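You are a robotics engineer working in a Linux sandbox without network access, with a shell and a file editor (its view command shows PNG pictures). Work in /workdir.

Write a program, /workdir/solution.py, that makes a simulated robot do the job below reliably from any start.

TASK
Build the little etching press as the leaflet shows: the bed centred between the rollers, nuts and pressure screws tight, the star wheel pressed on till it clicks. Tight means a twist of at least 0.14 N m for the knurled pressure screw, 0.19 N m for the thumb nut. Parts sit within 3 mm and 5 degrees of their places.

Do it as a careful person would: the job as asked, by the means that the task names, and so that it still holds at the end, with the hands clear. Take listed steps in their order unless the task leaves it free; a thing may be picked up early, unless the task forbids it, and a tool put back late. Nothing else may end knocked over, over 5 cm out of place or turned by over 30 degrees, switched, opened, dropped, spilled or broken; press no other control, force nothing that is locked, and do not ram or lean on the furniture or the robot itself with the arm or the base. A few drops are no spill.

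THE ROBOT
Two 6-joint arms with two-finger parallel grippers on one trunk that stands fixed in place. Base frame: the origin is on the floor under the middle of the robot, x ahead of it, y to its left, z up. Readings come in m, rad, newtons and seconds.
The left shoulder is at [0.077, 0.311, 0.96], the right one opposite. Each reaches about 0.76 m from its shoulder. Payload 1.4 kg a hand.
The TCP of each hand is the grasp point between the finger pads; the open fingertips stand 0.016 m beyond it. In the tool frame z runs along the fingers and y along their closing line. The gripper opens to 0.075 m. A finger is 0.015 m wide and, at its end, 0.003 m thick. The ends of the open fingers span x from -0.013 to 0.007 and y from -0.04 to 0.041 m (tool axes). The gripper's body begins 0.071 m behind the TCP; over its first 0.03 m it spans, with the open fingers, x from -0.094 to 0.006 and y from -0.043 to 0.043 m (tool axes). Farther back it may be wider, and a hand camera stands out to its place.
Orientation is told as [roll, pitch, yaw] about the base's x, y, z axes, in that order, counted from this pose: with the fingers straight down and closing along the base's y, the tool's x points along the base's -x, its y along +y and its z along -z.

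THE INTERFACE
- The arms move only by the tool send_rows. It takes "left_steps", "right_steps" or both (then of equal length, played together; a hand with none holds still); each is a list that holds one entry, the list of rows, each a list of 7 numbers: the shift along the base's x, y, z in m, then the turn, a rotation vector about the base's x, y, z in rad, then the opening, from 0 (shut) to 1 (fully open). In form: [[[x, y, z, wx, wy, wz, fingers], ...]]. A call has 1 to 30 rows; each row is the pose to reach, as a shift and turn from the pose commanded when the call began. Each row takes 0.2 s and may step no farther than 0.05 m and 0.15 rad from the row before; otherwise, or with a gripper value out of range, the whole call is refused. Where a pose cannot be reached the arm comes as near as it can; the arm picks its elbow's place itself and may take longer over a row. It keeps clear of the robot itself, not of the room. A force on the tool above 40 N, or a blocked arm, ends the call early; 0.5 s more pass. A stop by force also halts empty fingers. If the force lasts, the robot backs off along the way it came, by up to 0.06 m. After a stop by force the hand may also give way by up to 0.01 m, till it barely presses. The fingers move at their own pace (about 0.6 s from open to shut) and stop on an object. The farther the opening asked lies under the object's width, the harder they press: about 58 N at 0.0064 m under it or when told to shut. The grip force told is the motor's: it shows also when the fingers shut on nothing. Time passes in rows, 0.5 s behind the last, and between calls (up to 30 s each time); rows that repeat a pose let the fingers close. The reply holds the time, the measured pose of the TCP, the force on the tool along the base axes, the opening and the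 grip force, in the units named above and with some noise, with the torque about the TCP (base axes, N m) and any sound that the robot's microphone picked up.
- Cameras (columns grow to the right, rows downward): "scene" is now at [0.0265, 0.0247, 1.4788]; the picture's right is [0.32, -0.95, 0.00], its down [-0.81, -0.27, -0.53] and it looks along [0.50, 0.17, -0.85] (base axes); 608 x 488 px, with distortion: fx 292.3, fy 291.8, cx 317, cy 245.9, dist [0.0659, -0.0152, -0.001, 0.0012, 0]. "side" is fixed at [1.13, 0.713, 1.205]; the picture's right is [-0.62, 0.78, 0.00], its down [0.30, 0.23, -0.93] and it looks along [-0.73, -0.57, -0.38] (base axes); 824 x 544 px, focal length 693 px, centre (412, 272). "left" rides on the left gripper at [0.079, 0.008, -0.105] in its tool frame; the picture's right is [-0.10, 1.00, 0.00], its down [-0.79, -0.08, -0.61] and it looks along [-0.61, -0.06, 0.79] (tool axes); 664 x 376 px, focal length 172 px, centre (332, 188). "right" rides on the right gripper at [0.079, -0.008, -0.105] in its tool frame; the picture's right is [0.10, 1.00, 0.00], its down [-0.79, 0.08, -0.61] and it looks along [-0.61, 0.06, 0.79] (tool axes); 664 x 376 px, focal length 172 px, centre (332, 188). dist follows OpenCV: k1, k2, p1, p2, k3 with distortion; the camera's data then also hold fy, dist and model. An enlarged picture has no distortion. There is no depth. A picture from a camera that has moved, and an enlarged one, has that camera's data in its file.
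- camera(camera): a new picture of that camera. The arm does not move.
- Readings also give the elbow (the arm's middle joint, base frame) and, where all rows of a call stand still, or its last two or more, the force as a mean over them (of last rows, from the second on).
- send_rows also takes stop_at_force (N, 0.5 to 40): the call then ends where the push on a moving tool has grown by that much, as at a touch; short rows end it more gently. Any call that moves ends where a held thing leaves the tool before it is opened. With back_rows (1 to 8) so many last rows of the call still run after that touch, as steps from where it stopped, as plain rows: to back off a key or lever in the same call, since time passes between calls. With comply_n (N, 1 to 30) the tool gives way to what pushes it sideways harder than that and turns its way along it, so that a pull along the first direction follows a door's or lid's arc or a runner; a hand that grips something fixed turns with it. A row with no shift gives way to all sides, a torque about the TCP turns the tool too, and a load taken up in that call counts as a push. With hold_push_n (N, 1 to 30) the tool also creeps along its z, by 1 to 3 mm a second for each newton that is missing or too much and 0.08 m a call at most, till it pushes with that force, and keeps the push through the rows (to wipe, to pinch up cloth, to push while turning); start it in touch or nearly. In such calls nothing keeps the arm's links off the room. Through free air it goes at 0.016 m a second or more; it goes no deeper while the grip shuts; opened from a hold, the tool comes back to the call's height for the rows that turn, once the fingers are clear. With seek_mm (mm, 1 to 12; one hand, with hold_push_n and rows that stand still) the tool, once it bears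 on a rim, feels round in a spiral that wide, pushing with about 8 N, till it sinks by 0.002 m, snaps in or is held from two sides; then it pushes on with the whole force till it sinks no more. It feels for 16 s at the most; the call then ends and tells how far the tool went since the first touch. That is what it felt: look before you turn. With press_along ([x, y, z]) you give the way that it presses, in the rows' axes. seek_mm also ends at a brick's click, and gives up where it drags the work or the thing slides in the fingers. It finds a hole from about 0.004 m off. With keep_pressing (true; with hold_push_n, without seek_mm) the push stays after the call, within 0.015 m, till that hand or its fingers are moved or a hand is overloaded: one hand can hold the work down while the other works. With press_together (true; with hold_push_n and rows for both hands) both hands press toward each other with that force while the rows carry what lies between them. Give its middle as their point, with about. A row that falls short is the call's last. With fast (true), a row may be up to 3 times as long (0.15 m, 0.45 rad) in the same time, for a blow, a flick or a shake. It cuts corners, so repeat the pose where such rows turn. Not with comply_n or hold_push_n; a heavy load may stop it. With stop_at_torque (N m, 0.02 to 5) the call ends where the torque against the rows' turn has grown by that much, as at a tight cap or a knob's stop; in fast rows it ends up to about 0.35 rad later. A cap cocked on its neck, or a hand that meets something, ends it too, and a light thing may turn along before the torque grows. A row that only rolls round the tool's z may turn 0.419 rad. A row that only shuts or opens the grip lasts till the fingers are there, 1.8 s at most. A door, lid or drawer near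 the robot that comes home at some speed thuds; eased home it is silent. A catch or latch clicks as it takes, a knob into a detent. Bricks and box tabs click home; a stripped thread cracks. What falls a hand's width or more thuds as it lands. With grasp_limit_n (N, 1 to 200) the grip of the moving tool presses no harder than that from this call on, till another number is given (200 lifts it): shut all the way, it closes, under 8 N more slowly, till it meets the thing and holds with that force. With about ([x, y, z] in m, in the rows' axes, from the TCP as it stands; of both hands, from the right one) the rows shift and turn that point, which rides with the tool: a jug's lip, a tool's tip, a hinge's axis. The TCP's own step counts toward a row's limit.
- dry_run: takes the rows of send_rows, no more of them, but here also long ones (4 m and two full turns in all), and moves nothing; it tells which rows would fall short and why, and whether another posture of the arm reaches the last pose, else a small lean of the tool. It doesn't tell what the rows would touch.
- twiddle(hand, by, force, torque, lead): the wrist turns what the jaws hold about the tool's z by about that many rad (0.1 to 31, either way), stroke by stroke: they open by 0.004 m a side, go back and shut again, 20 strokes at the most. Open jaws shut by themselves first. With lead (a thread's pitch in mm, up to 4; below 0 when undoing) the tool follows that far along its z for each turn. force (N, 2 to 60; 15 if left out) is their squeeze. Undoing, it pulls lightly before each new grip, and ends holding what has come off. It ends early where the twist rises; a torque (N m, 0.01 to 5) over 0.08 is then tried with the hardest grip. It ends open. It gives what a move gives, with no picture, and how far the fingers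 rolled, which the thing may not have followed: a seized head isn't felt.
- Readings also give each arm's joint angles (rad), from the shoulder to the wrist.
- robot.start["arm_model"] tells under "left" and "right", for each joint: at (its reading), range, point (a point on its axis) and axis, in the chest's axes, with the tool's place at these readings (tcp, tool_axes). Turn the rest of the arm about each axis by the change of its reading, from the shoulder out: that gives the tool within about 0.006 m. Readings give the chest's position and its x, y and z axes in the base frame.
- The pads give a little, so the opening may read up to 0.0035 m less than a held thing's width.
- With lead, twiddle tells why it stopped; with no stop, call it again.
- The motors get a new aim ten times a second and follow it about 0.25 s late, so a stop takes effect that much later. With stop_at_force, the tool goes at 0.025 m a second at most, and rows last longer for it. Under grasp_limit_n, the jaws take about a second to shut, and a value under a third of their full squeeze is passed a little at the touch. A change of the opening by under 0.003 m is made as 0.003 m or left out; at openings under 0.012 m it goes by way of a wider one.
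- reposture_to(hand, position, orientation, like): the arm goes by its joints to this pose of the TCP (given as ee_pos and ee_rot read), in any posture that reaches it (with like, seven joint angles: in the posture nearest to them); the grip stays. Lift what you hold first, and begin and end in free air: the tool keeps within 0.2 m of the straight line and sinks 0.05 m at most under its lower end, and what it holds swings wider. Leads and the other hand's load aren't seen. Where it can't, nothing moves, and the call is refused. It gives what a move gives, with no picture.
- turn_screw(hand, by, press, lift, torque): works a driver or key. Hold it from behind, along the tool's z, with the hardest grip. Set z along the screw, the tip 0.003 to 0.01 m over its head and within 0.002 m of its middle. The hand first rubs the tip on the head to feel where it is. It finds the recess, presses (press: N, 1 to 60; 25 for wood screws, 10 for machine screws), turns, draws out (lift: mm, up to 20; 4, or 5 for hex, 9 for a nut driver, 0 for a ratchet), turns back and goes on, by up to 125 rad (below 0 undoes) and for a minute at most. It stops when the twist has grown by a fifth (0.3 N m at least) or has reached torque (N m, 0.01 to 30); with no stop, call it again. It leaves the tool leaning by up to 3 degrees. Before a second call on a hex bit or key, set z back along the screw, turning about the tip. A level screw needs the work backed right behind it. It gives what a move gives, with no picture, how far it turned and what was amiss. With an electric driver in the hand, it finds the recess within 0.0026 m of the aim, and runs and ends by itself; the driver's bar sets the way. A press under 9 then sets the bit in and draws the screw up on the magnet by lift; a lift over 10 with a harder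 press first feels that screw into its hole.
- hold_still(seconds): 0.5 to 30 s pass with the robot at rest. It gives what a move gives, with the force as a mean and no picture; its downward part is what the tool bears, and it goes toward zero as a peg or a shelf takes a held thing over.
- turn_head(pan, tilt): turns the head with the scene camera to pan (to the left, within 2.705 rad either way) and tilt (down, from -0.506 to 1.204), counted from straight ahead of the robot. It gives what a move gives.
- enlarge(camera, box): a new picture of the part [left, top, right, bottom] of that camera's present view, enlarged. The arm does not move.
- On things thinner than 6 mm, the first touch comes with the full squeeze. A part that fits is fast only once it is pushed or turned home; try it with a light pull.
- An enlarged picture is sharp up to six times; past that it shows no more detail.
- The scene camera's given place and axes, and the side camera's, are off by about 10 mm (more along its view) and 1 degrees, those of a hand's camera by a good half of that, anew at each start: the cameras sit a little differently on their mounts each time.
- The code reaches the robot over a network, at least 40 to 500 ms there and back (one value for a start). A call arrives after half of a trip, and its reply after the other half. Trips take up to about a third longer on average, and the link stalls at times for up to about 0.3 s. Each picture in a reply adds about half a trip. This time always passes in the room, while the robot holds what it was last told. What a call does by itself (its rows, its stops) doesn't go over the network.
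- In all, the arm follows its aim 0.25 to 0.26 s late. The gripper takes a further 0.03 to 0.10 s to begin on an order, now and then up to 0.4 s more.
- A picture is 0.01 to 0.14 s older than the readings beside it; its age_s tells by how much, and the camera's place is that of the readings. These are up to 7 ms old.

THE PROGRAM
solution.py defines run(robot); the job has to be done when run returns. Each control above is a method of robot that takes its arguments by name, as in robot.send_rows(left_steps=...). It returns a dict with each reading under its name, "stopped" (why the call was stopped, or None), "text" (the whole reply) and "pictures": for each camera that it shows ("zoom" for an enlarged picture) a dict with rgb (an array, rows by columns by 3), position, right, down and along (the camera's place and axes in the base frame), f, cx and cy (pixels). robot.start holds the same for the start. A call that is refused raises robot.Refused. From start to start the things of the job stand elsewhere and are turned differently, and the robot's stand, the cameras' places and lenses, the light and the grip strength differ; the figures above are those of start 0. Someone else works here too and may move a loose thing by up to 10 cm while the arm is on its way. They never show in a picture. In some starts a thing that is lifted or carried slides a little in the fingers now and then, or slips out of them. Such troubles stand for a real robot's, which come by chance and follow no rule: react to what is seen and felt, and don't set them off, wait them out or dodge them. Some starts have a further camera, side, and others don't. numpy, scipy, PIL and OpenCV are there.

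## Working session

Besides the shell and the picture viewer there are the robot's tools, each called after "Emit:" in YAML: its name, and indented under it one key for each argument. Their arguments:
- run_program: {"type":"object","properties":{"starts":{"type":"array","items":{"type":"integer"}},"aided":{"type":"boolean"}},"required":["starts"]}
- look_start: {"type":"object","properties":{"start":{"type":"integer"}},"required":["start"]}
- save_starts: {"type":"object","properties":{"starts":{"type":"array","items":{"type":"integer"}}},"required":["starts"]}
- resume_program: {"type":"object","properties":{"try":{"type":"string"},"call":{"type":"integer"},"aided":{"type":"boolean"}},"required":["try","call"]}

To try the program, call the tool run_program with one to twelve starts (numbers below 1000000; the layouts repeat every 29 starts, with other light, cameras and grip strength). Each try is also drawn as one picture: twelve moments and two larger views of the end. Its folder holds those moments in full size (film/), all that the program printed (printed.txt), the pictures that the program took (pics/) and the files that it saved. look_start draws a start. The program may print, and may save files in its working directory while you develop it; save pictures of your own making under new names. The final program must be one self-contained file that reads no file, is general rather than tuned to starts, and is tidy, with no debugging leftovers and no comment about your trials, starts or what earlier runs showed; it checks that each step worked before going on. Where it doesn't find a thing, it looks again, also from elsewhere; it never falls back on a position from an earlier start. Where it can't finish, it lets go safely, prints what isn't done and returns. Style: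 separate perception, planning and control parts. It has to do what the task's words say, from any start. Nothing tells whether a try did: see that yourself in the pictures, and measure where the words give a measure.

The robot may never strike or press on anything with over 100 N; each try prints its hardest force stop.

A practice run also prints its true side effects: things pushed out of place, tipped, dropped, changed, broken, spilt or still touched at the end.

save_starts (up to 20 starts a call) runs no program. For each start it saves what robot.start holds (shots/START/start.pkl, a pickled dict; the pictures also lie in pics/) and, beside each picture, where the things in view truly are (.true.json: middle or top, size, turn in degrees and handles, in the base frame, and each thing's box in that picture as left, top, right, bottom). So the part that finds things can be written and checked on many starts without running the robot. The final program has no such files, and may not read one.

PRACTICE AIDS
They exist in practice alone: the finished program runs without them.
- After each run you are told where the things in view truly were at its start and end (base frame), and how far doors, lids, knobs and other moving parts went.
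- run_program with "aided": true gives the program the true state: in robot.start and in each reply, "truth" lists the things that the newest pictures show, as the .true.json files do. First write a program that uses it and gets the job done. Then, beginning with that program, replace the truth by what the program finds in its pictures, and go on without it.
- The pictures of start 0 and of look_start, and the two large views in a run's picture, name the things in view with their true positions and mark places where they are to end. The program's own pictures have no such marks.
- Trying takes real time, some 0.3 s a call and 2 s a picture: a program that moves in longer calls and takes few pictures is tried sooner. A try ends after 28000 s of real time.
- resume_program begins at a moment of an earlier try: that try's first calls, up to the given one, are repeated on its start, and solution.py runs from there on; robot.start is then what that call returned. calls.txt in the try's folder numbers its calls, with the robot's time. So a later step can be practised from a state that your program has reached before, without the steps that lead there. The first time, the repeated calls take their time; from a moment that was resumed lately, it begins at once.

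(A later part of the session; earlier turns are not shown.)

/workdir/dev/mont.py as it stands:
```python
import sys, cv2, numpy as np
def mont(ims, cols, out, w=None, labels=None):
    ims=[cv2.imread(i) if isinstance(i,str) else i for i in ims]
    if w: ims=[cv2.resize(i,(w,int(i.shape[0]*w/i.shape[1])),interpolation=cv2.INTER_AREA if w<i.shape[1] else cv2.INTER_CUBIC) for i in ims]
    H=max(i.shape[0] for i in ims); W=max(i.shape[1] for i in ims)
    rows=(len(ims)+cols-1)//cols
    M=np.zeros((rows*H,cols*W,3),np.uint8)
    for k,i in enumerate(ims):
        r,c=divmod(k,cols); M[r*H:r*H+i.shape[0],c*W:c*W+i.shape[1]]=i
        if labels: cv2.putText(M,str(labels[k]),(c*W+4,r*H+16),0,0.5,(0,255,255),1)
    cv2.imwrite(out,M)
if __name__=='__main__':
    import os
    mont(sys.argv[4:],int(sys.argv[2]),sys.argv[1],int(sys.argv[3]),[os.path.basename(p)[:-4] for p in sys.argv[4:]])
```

```bash
mkdir -p /workdir/src; cd /workdir; cat > dev/lib0.py <<'E'
import numpy as np, pickle, time
from scipy.spatial.transform import Rotation as Ro
DOWN=np.diag([-1.,1,-1])
def rv(v): return Ro.from_rotvec(v).as_matrix()
def lg(R): return Ro.from_matrix(R).as_rotvec()
def Rx(a): return rv([a,0,0])
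def Ry(a): return rv([0,a,0])
def Rz(a): return rv([0,0,a])
def T(R=np.eye(3),p=(0,0,0)):
    M=np.eye(4);M[:3,:3]=R;M[:3,3]=p;return M
def inv(M): return T(M[:3,:3].T,-M[:3,:3].T@M[:3,3])
LO=np.array([-2.58,-1.536,0.035,-1.536,0.035,-2.059]);HI=np.array([3.02,2.059,3.054,1.536,3.107,2.059])
def fk(h,q):
    s=1 if h=='left' else -1
    M=T(Rz(-s*q[0]),(0.06,0.3*s,0.96))@T(Ry(q[1]),(0.02,0,0))@T(Ry(q[2]-np.pi/2),(0,0,0.264))@T(Ry(q[3]-np.pi/2),(0.245,0,0.06))
    M=M@T(Rx(s*(q[4]-np.pi/2)),(0,0,-0.074))@T(Rz(s*q[5]))@T(DOWN,(-0.044,0,-0.1663))
    return M
def ik(h,M):
    s=1 if h=='left' else -1
    R=M[:3,:3];W=M[:3,3]-0.044*R[:,0]-0.1663*R[:,2]-np.array([0.06,0.3*s,0.96])
    a=np.arctan2(W[1],W[0]);Rl=Rz(-a)@R@DOWN
    u=Rl[:,2]
    ph=np.arctan2(u[0],u[2]);b=-np.arcsin(np.clip(u[1],-1,1))
    Q=Rx(-b)@Ry(-ph)@Rl;c=np.arctan2(Q[1,0],Q[0,0])
    r=np.hypot(W[0],W[1])-0.02+0.074*np.sin(ph);z=W[2]+0.074*np.cos(ph)
    l1=0.264;l2=np.hypot(0.245,0.06);d=np.hypot(r,z)
    ce=(d*d-l1*l1-l2*l2)/(2*l1*l2)
    if abs(ce)>1: return None
    e=np.arccos(ce);q2=np.arctan2(r,z)-np.arctan2(l2*np.sin(e),l1+l2*np.cos(e));q3=e+np.arctan2(0.06,0.245)
    q4=ph-q2-q3+np.pi
    q4=(q4+np.pi)%(2*np.pi)-np.pi
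    return np.array([-s*a,q2,q3,q4,s*b+np.pi/2,s*c])
def margin(h,M):
    q=ik(h,M)
    if q is None: return -1
    lo=LO.copy();lo[2]=0.3
    return min((q-lo).min(),(HI-q).min())
def read(r,h):
    return T(Ro.from_euler('xyz',r[h+'_ee_rot']).as_matrix()@DOWN,r[h+'_ee_pos'])
def P(p,yaw=0,tilt=0,roll=0):
    "tilt>0: fingers point away from camera side (forward)"
    return T(Rz(np.radians(yaw))@Ry(-np.radians(tilt))@Rx(np.radians(roll))@DOWN,p)
class Bot:
    def __init__(s,robot):
        s.r=robot;s.last=robot.start;s.cmd={h:read(s.last,h) for h in('left','right')};s.g={h:min(1,s.last[h+'_gripper_width']/0.075) for h in s.cmd};s.log=[];s.truth=robot.start.get('truth')
    def pose(s,h): return read(s.last,h)
    def send(s,h,poses,g=None,**k):
        if g is not None: s.g[h]=g
        for i in range(0,len(poses),30):
            c=s.cmd[h];ps=poses[i:i+30]
            rows=[[*map(float,M[:3,3]-c[:3,3]),*map(float,lg(M[:3,:3]@c[:3,:3].T)),float(s.g[h])] for M in ps]
            s.last=s.r.send_rows(**{h+'_steps':[rows]},**k);s.cmd[h]=ps[-1]
            if s.last['stopped']:
                print('STOP',s.last['stopped']);s.cmd[h]=s.pose(h);break
        return s.last
    def line(s,A,B,ds=0.04,da=0.14):
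        w=lg(B[:3,:3]@A[:3,:3].T);d=B[:3,3]-A[:3,3]
        n=int(max(1,np.ceil(np.linalg.norm(d)/ds),np.ceil(np.linalg.norm(w)/da)))
        return [T(rv(w*i/n)@A[:3,:3],A[:3,3]+d*i/n) for i in range(1,n+1)]
    def go(s,h,B,g=None,ds=0.04,hold=2,**k):
        if margin(h,B)<0: print('unreachable',h,B[:3,3],ik(h,B))
        return s.send(h,s.line(s.cmd[h],B,ds)+[B]*hold,g,**k)
    def snap(s,cam,box=None,tag=''):
        r=s.r.camera(camera=cam) if box is None else s.r.enlarge(camera=cam,box=[int(b) for b in box])
        p=dict(r['pictures'][cam if box is None else 'zoom']);p['cam']=cam;p['tag']=tag;p['read']={k:v for k,v in s.last.items() if k not in('pictures','text')};p['truth']=r.get('truth');p['cmd']=dict(s.cmd)
        s.log.append(p);return p
    def zoom(s,cam,pt,size,tag='',ref=None):
        p=ref or s.snap(cam,tag=tag);H,W=p['rgb'].shape[:2]
        d=np.array(pt)-p['position'];z=d@p['along'];u=p['cx']+p['f']*(d@p['right'])/z;v=p['cy']+p['f']*(d@p['down'])/z
        hh=min(max(p['f']*size/z,H/12),H/2);hw=hh*W/H
        u=np.clip(u,hw,W-hw);v=np.clip(v,hh,H-hh)
        return s.snap(cam,[u-hw,v-hh,u+hw,v+hh],tag)
    def save(s): pickle.dump(s.log,open('log.pkl','wb'))
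def look_pose(target,dist,yaw,tilt,roll=0,dirn=(-0.2,0,0.98)):
    M=P((0,0,0),yaw,tilt,roll);d=np.array(dirn)/np.linalg.norm(dirn)
    M[:3,3]=np.array(target)-M[:3,:3]@(np.array([0.079,0,-0.105])+dist*d);return M
if __name__=='__main__':
    for s in (0,1,5):
        st=pickle.load(open(f'/workdir/shots/{s}/start.pkl','rb'))
        for h in('left','right'):
            q=np.delete(st['arm_model'][h]['at'],2);print(np.abs(fk(h,q)-read(st,h)).max(),(ik(h,read(st,h))-q).round(4))
    for i in range(1000):
        q=LO+np.random.rand(6)*(HI-LO);q[2]=max(q[2],.3);q[0]*=.5;q[1]=abs(q[1])*.5;q[2]=min(q[2],2)
        for h in('left','right'):
            q2=ik(h,fk(h,q)); assert np.abs(fk(h,q2)-fk(h,q)).max()<1e-6
E
python3 dev/lib0.py
cat > solution.py <<'E'
import sys; sys.path.insert(0,'/workdir/dev')
from lib0 import *
def run(robot):
    b=Bot(robot)
    S=np.array([0.424,0.134,0.85])
    side=robot.start['pictures']['side'];scene=robot.start['pictures']['scene']
    for pt,sz in (((0.424,0.134,0.82),0.12),((0.43,0.08,0.87),0.06),((0.42,0.19,0.87),0.06),((0.385,0.425,0.765),0.07),((0.495,0.295,0.75),0.08),((0.649,0.407,0.748),0.04),((0.511,-0.046,0.754),0.06),((0.42,-0.18,0.75),0.06)):
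        b.zoom('side',pt,sz,'side',ref=side)
    h='left'
    for yaw,tilt,roll,dist in ((0,0,0,0.26),(0,25,0,0.28),(0,45,0,0.30),(-45,30,0,0.28),(-90,30,0,0.28),(-90,50,0,0.30),(-60,10,0,0.26),(30,10,-20,0.27),(-120,20,0,0.27)):
        M=look_pose(S,dist,yaw,tilt,roll); 
        print(yaw,tilt,roll,M[:3,3].round(3),round(margin(h,M),2))
        if M[2,3]<0.96: M[2,3]=0.96
        if margin(h,M)<0.02: continue
        b.go(h,M); p=b.snap(h,tag='stand'); b.zoom(h,S,0.12,'stand',ref=p)
        b.zoom('side',M[:3,3]-0.05*M[:3,2],0.1,'gripper',ref=side)
    for name,pt,sz,views in (('rollers',(0.385,0.425,0.765),0.07,((0,0,0.2),(60,30,0.2),(-60,30,0.2))),('bed',(0.495,0.295,0.75),0.12,((0,10,0.25),(-40,35,0.27))),('bridge',(0.523,0.562,0.75),0.05,((0,10,0.17),(60,45,0.2)))):
        for yaw,tilt,dist in views:
            M=look_pose(pt,dist,yaw,tilt); print(name,M[:3,3].round(3),round(margin(h,M),2))
            U=b.cmd[h].copy();U[2,3]=max(U[2,3],0.88)
            if name=='rollers' and yaw==0: U=P((0.36,0.42,0.97))
            b.go(h,U,hold=0);b.go(h,M);p=b.snap(h,tag=name); b.zoom(h,pt,sz,name,ref=p)
    h='right'
    b.go(h,P((0.33,-0.25,0.95)))
    for name,pt,sz,views in (('block',(0.497,-0.239,0.754),0.022,((0,0,0.17),(-16,60,0.2),(70,55,0.2))),('nut',(0.439,-0.259,0.747),0.02,((0,60,0.2),)),('screw',(0.607,-0.234,0.77),0.04,((0,60,0.2),(0,20,0.2))),('wheel',(0.511,-0.046,0.754),0.06,((30,10,0.18),(30,55,0.2)))):
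        for yaw,tilt,dist in views:
            M=look_pose(pt,dist,yaw,tilt); M[2,3]=max(M[2,3],0.84); print(name,M[:3,3].round(3),round(margin(h,M),2))
            b.go(h,M);p=b.snap(h,tag=name); b.zoom(h,pt,sz,name,ref=p)
    b.save()
E
```

```text
0.0006137864376442263 [-0.0009 -0.0003  0.0004 -0.0003 -0.0008 -0.0011]
0.0008245266338632659 [-0.0005  0.0002 -0.0005 -0.0003 -0.0007 -0.0004]
0.0008469707658643145 [ 0.0002 -0.0005  0.0003  0.0002  0.0009 -0.0002]
0.0006890676256500459 [-0.0002  0.0005 -0.0007 -0.0001 -0.0001  0.0005]
0.0007805326663280919 [ 0.0002  0.0008 -0.0018  0.0014  0.0007  0.0005]
0.0010281190511735368 [-0.0003 -0.0006  0.0001 -0.0002 -0.0003 -0.0013]Traceback (most recent call last):
  File "/workdir/dev/lib0.py", line 85, in <module>
    q2=ik(h,fk(h,q)); assert np.abs(fk(h,q2)-fk(h,q)).max()<1e-6
                                    ~~^^^^^^
  File "/workdir/dev/lib0.py", line 15, in fk
    M=T(Rz(-s*q[0]),(0.06,0.3*s,0.96))@T(Ry(q[1]),(0.02,0,0))@T(Ry(q[2]-np.pi/2),(0,0,0.264))@T(Ry(q[3]-np.pi/2),(0.245,0,0.06))
              ~^^^
TypeError: 'NoneType' object is not subscriptable
```

Emit:
run_program:
  starts: [0]

```text
start 0: the program ran to its end; ended at 85 s after 85 calls; force stops 0; side effects: none; picture: runs/005_start0/film.png
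truly, at the start (base frame, m): press stand middle [0.424, 0.134, 0.825], turned 95.0 degrees; long drive roller middle [0.345, 0.425, 0.765], turned 6.0 degrees; short pressure roller middle [0.422, 0.432, 0.765], turned 167.0 degrees; press bed middle [0.495, 0.295, 0.751], turned -90.0 degrees; bearing block middle [0.317, -0.131, 0.754], turned -45.0 degrees; bridge middle [0.649, 0.407, 0.748], turned -15.0 degrees; bearing block middle [0.497, -0.239, 0.754], turned -16.0 degrees; bridge middle [0.523, 0.562, 0.748], turned 83.0 degrees; knurled pressure screw middle [0.611, -0.204, 0.768], turned -98.0 degrees; thumb nut middle [0.388, -0.128, 0.747], turned -110.0 degrees; thumb nut middle [0.37, -0.072, 0.747], turned -68.0 degrees; knurled pressure screw middle [0.603, -0.263, 0.768], turned -98.0 degrees; thumb nut middle [0.426, -0.184, 0.747], turned -81.0 degrees; thumb nut middle [0.439, -0.259, 0.747], turned -118.0 degrees; star wheel middle [0.511, -0.046, 0.754], turned -39.0 degrees; roller cradle middle [0.384, 0.435, 0.747], turned -94.0 degrees
truly, at the end (base frame, m): press stand middle [0.424, 0.134, 0.825], turned 95.0 degrees; long drive roller middle [0.345, 0.425, 0.765], turned 6.0 degrees; short pressure roller middle [0.422, 0.432, 0.765], turned 167.0 degrees; press bed middle [0.495, 0.295, 0.751], turned -90.0 degrees; bearing block middle [0.317, -0.131, 0.754], turned -45.0 degrees; bridge middle [0.649, 0.407, 0.748], turned -15.0 degrees; bearing block middle [0.497, -0.239, 0.754], turned -16.0 degrees; bridge middle [0.523, 0.562, 0.748], turned 83.0 degrees; knurled pressure screw middle [0.611, -0.204, 0.768], turned -98.0 degrees; thumb nut middle [0.388, -0.128, 0.747], turned -110.0 degrees; thumb nut middle [0.37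, -0.072, 0.747], turned -68.0 degrees; knurled pressure screw middle [0.603, -0.263, 0.768], turned -98.0 degrees; thumb nut middle [0.426, -0.184, 0.747], turned -81.0 degrees; thumb nut middle [0.439, -0.259, 0.747], turned -118.0 degrees; star wheel middle [0.511, -0.046, 0.754], turned -39.0 degrees; roller cradle middle [0.384, 0.435, 0.747], turned -94.0 degrees
0 0 0 [0.451 0.134 1.   ] -1
0 25 0 [0.373 0.134 1.013] 0.47
0 45 0 [0.304 0.134 0.997] 0.82
-45 30 0 [0.378 0.18  1.008] 0.61
-90 30 0 [0.424 0.199 1.008] 0.13
-90 50 0 [0.424 0.267 0.986] -0.0
-60 10 0 [0.424 0.133 1.002] 0.11
30 10 -20 [0.396 0.181 1.002] 0.52
-120 20 0 [0.44  0.161 1.008] -0.19
rollers [0.424 0.425 0.856] 0.49
rollers [0.379 0.415 0.863] 0.88
rollers [0.379 0.435 0.863] 0.48
bed [0.499 0.295 0.893] 0.48
bed [0.441 0.341 0.895] 0.98
bridge [0.557 0.562 0.818] -1
unreachable left [0.5566321 0.562     0.8184467] None
bridge [0.505 0.53  0.842] 1.08
unreachable left [0.5566321 0.562     0.88     ] None
block [ 0.542 -0.239  0.84 ] -1
unreachable right [ 0.5420068 -0.239      0.84     ] None
block [ 0.44  -0.223  0.84 ] 0.51
block [ 0.479 -0.288  0.84 ] 0.58
nut [ 0.38  -0.259  0.84 ] 0.16
screw [ 0.548 -0.234  0.849] 0.87
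screw [ 0.613 -0.234  0.869] -1
unreachable right [ 0.6125451  -0.234       0.86881672] None
wheel [ 0.537 -0.031  0.84 ] -1
unreachable right [ 0.53694739 -0.03101927  0.84      ] None
wheel [ 0.466 -0.072  0.84 ] 0.81
```

```bash
cd /workdir; cat > dev/show.py <<'E'
import sys,pickle,cv2,glob
from mont import mont
def load(run): return pickle.load(open(glob.glob(f'/workdir/runs/{int(run):03d}_*/log.pkl')[0],'rb'))
if __name__=='__main__':
    L=load(sys.argv[1])
    if len(sys.argv)==2:
        print(' '.join(f"{i}:{p['cam']}/{p['tag']}/{p['f']:.0f}" for i,p in enumerate(L)))
    else:
        I=[int(a) for a in sys.argv[4:]]
        mont([L[i]['rgb'][...,::-1].copy() for i in I],int(sys.argv[2]),'/workdir/dev/v/a.png',int(sys.argv[3]),I)
E
python3 dev/show.py 5; python3 dev/show.py 5 3 664 8 9 12 15 18 21 24 27 30
```

```text
0:side/side/2240 1:side/side/4144 2:side/side/4139 3:side/side/3380 4:side/side/2969 5:side/side/4144 6:side/side/4139 7:side/side/4169 8:left/stand/172 9:left/stand/406 10:side/gripper/2584 11:left/stand/172 12:left/stand/426 13:side/gripper/2786 14:left/stand/172 15:left/stand/395 16:side/gripper/2481 17:left/stand/172 18:left/stand/397 19:side/gripper/2313 20:left/stand/172 21:left/stand/370 22:side/gripper/2449 23:left/stand/172 24:left/stand/383 25:side/gripper/2449 26:left/rollers/172 27:left/rollers/498 28:left/rollers/172 29:left/rollers/491 30:left/rollers/172 31:left/rollers/491 32:left/bed/172 33:left/bed/356 34:left/bed/172 35:left/bed/384 36:left/bridge/172 37:left/bridge/619 38:left/bridge/172 39:left/bridge/800 40:right/block/172 41:right/block/1029 42:right/block/172 43:right/block/1029 44:right/block/172 45:right/block/1031 46:right/nut/172 47:right/nut/1029 48:right/screw/172 49:right/screw/864 50:right/screw/172 51:right/screw/894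 52:right/wheel/172 53:right/wheel/564 54:right/wheel/172 55:right/wheel/609
```

View /workdir/dev/v/a.png

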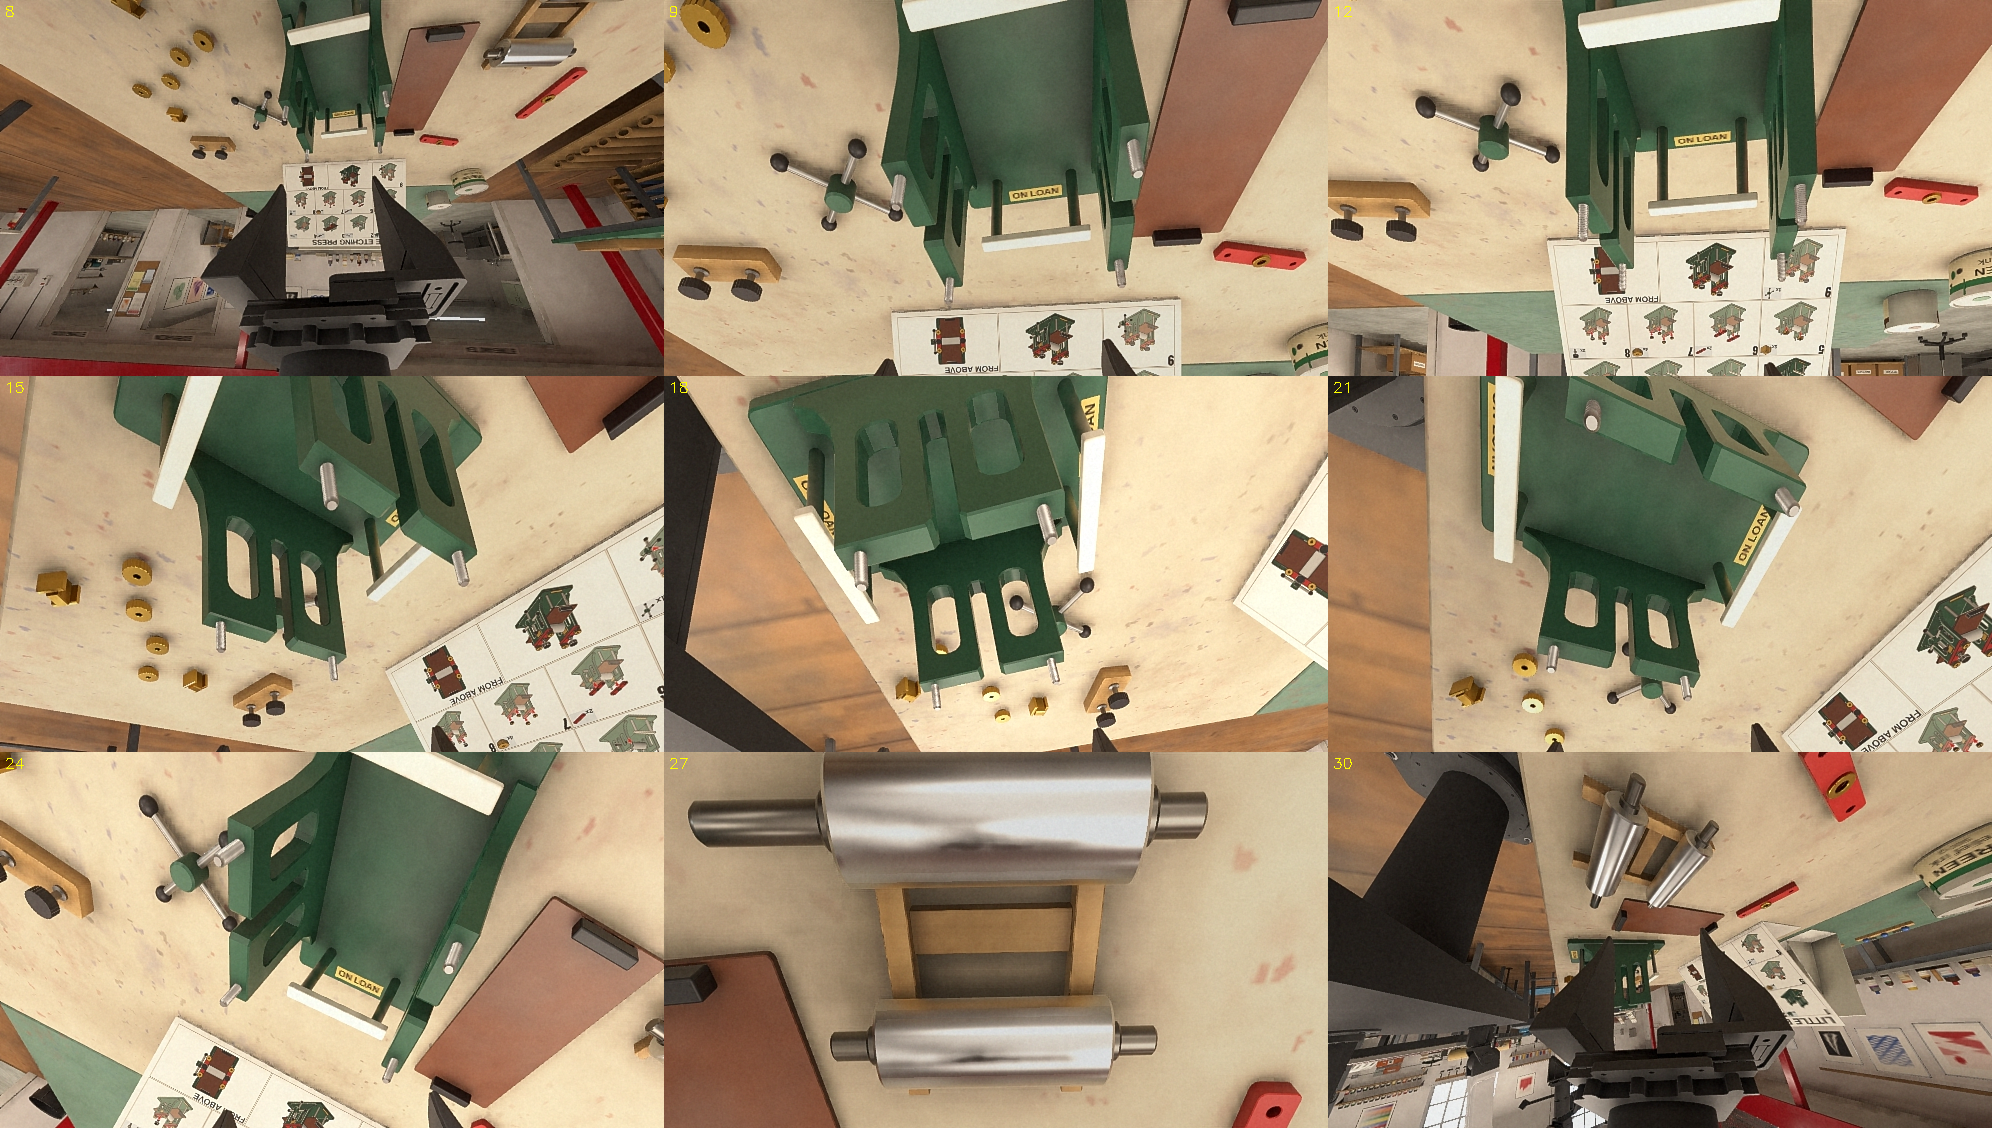

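```bash
cd /workdir; python3 dev/show.py 5 3 560 10 13 19 41 43 45 47 49 55
```

```text
(no output)
```

View /workdir/dev/v/a.png

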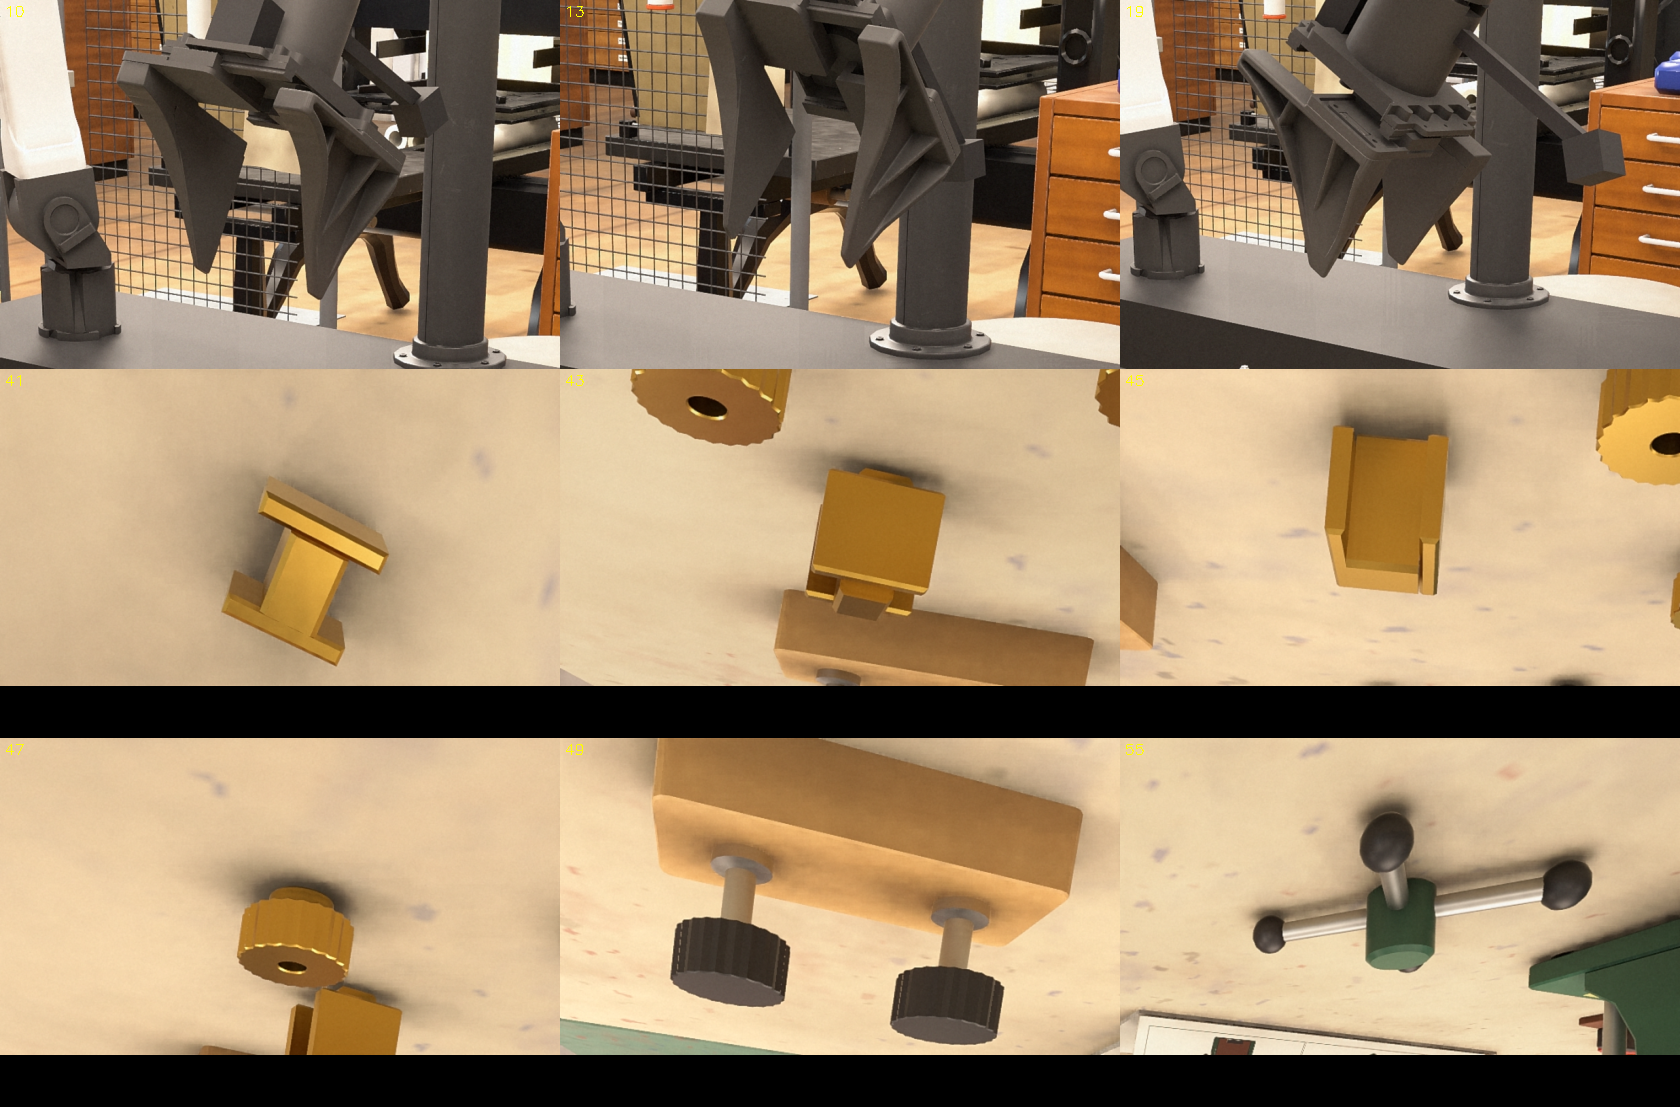

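```bash
cd /workdir
python3 dev/show.py 5 2 824 0 2
```

```text
(no output)
```

View /workdir/dev/v/a.png

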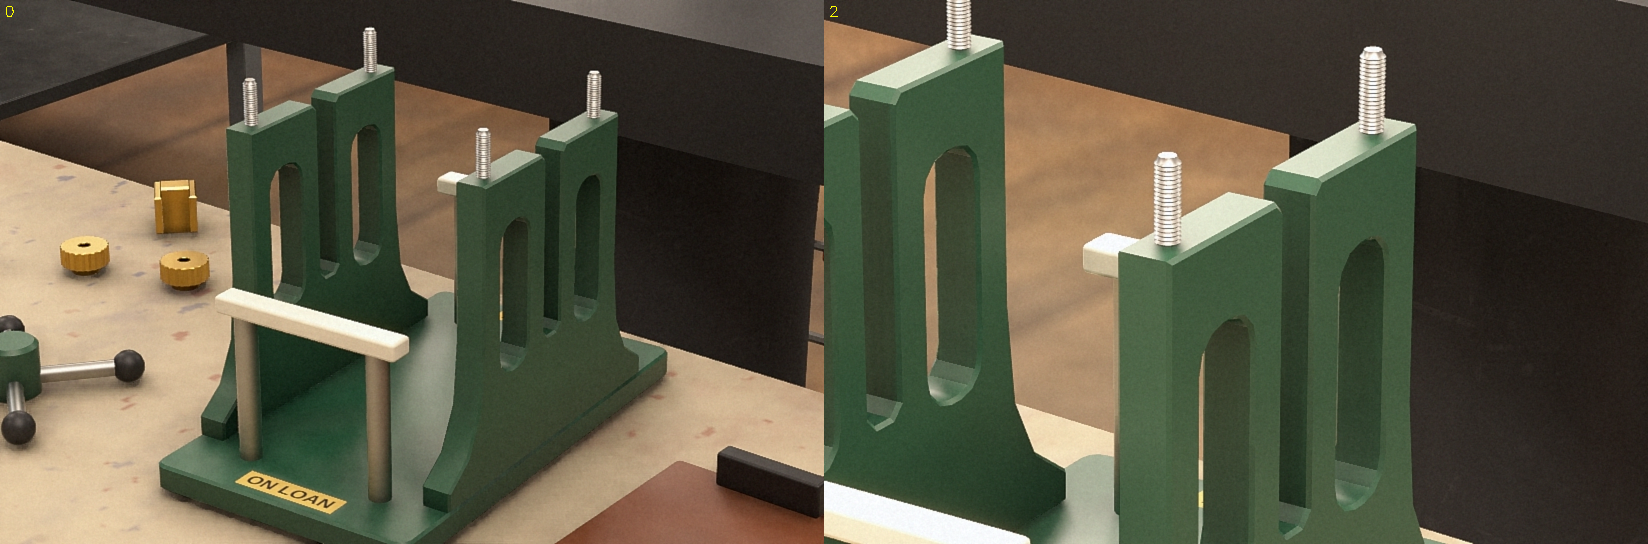

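```bash
cd /workdir/dev; cat > m1.py <<'E'
from lib0 import *; from show import load; import cv2
from scipy.optimize import least_squares
L=load(5);p=L[0]
S=T(Rz(np.radians(5)),(0.424,0.134,0.74))
C=inv(S)@T(np.c_[p['right'],p['down'],p['along']],p['position'])
def pr(X,w):
    x=(np.array(X)-C[:3,3])@(C[:3,:3]@rv([w[0],w[1],w[2]]));return x[...,:2]/x[...,2:]*p['f']+[p['cx'],p['cy']]
uv=np.array([(250,79),(370,28),(484,129),(594,71)])
def res(x): a,b=x[:2];return np.r_[(pr([(a,-b,.17),(-a,-b,.17),(a,b,.17),(-a,b,.17)],x[2:])-uv).ravel(),x[4]*10]
r=least_squares(res,[.04,.06,0,0,0]);print(r.x,r.fun);w=r.x[2:]
def rect(fn,xs,ys):
    X,Y=np.meshgrid(xs,ys);m=pr(fn(X,Y),w).astype(np.float32);im=cv2.remap(p['rgb'][...,::-1],m[...,0],m[...,1],cv2.INTER_CUBIC)
    im=np.clip((im/255.)**0.6*255,0,255).astype(np.uint8)
    for i,x in enumerate(xs):
        if round(x*4000)%40==0: im[::3,i]=(0,255,255);cv2.putText(im,str(round(x*1000)),(i,12),0,.35,(255,255,255))
    for i,x in enumerate(ys):
        if round(x*4000)%40==0: im[i,::3]=(0,255,255);cv2.putText(im,str(round(x*1000)),(0,i),0,.35,(255,255,255))
    return im
b=r.x[1]
cv2.imwrite('v/a.png',rect(lambda X,Y:np.stack([X,0*X+b+0.007,Y],-1),np.arange(0.12,-0.12,-.00025),np.arange(0.17,-0.005,-.00025)))
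def bp(u,v,ax,val):
    d=C[:3,:3]@rv(w)@[(u-p['cx'])/p['f'],(v-p['cy'])/p['f'],1];return (C[:3,3]+d*(val-C[ax,3])/d[ax]).round(4)
for z in (0.075,0.08,0.085): print([bp(*q,2,z) for q in((217,298),(233,288),(409,342),(396,353),(438,180))])
print([bp(*q,2,0.15) for q in((456,183),(484,189),(618,113),(227,128),(395,67))])
for z in (0.012,0.014):print([bp(*q,2,z) for q in((250,458),(380,499),(160,463),(667,350),(235,483),(347,502))])
E
python3 m1.py
```

```text
[ 0.04395785  0.0590529  -0.00241422 -0.00495524  0.00430192] [ 0.04432514 -0.0612081  -0.14667676  0.48503048 -0.40575413 -0.65328728
  0.50526275  0.22804907  0.04301924]
[array([ 0.0659, -0.0649,  0.075 ]), array([ 0.0535, -0.0659,  0.075 ]), array([0.0583, 0.0313, 0.075 ]), array([0.0701, 0.033 , 0.075 ]), array([-0.1074, -0.0651,  0.075 ])]
[array([ 0.0747, -0.0574,  0.08  ]), array([ 0.0625, -0.0585,  0.08  ]), array([0.0672, 0.0375, 0.08  ]), array([0.0789, 0.0391, 0.08  ]), array([-0.0964, -0.0577,  0.08  ])]
[array([ 0.0835, -0.05  ,  0.085 ]), array([ 0.0715, -0.051 ,  0.085 ]), array([0.0761, 0.0437, 0.085 ]), array([0.0876, 0.0453, 0.085 ]), array([-0.0853, -0.0502,  0.085 ])]
[array([0.0572, 0.0544, 0.15  ]), array([0.0568, 0.0674, 0.15  ]), array([-0.0524,  0.0663,  0.15  ]), array([ 0.0544, -0.0644,  0.15  ]), array([-0.0542, -0.0526,  0.15  ])]
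[array([ 0.0825, -0.0367,  0.012 ]), array([0.0819, 0.0319, 0.012 ]), array([ 0.1073, -0.0666,  0.012 ]), array([-0.1134,  0.0622,  0.012 ]), array([ 0.1039, -0.0279,  0.012 ]), array([0.0915, 0.0218, 0.012 ])]
[array([ 0.0855, -0.0343,  0.014 ]), array([0.0849, 0.034 , 0.014 ]), array([ 0.1102, -0.064 ,  0.014 ]), array([-0.1096,  0.0642,  0.014 ]), array([ 0.1068, -0.0255,  0.014 ]), array([0.0944, 0.024 , 0.014 ])]
```

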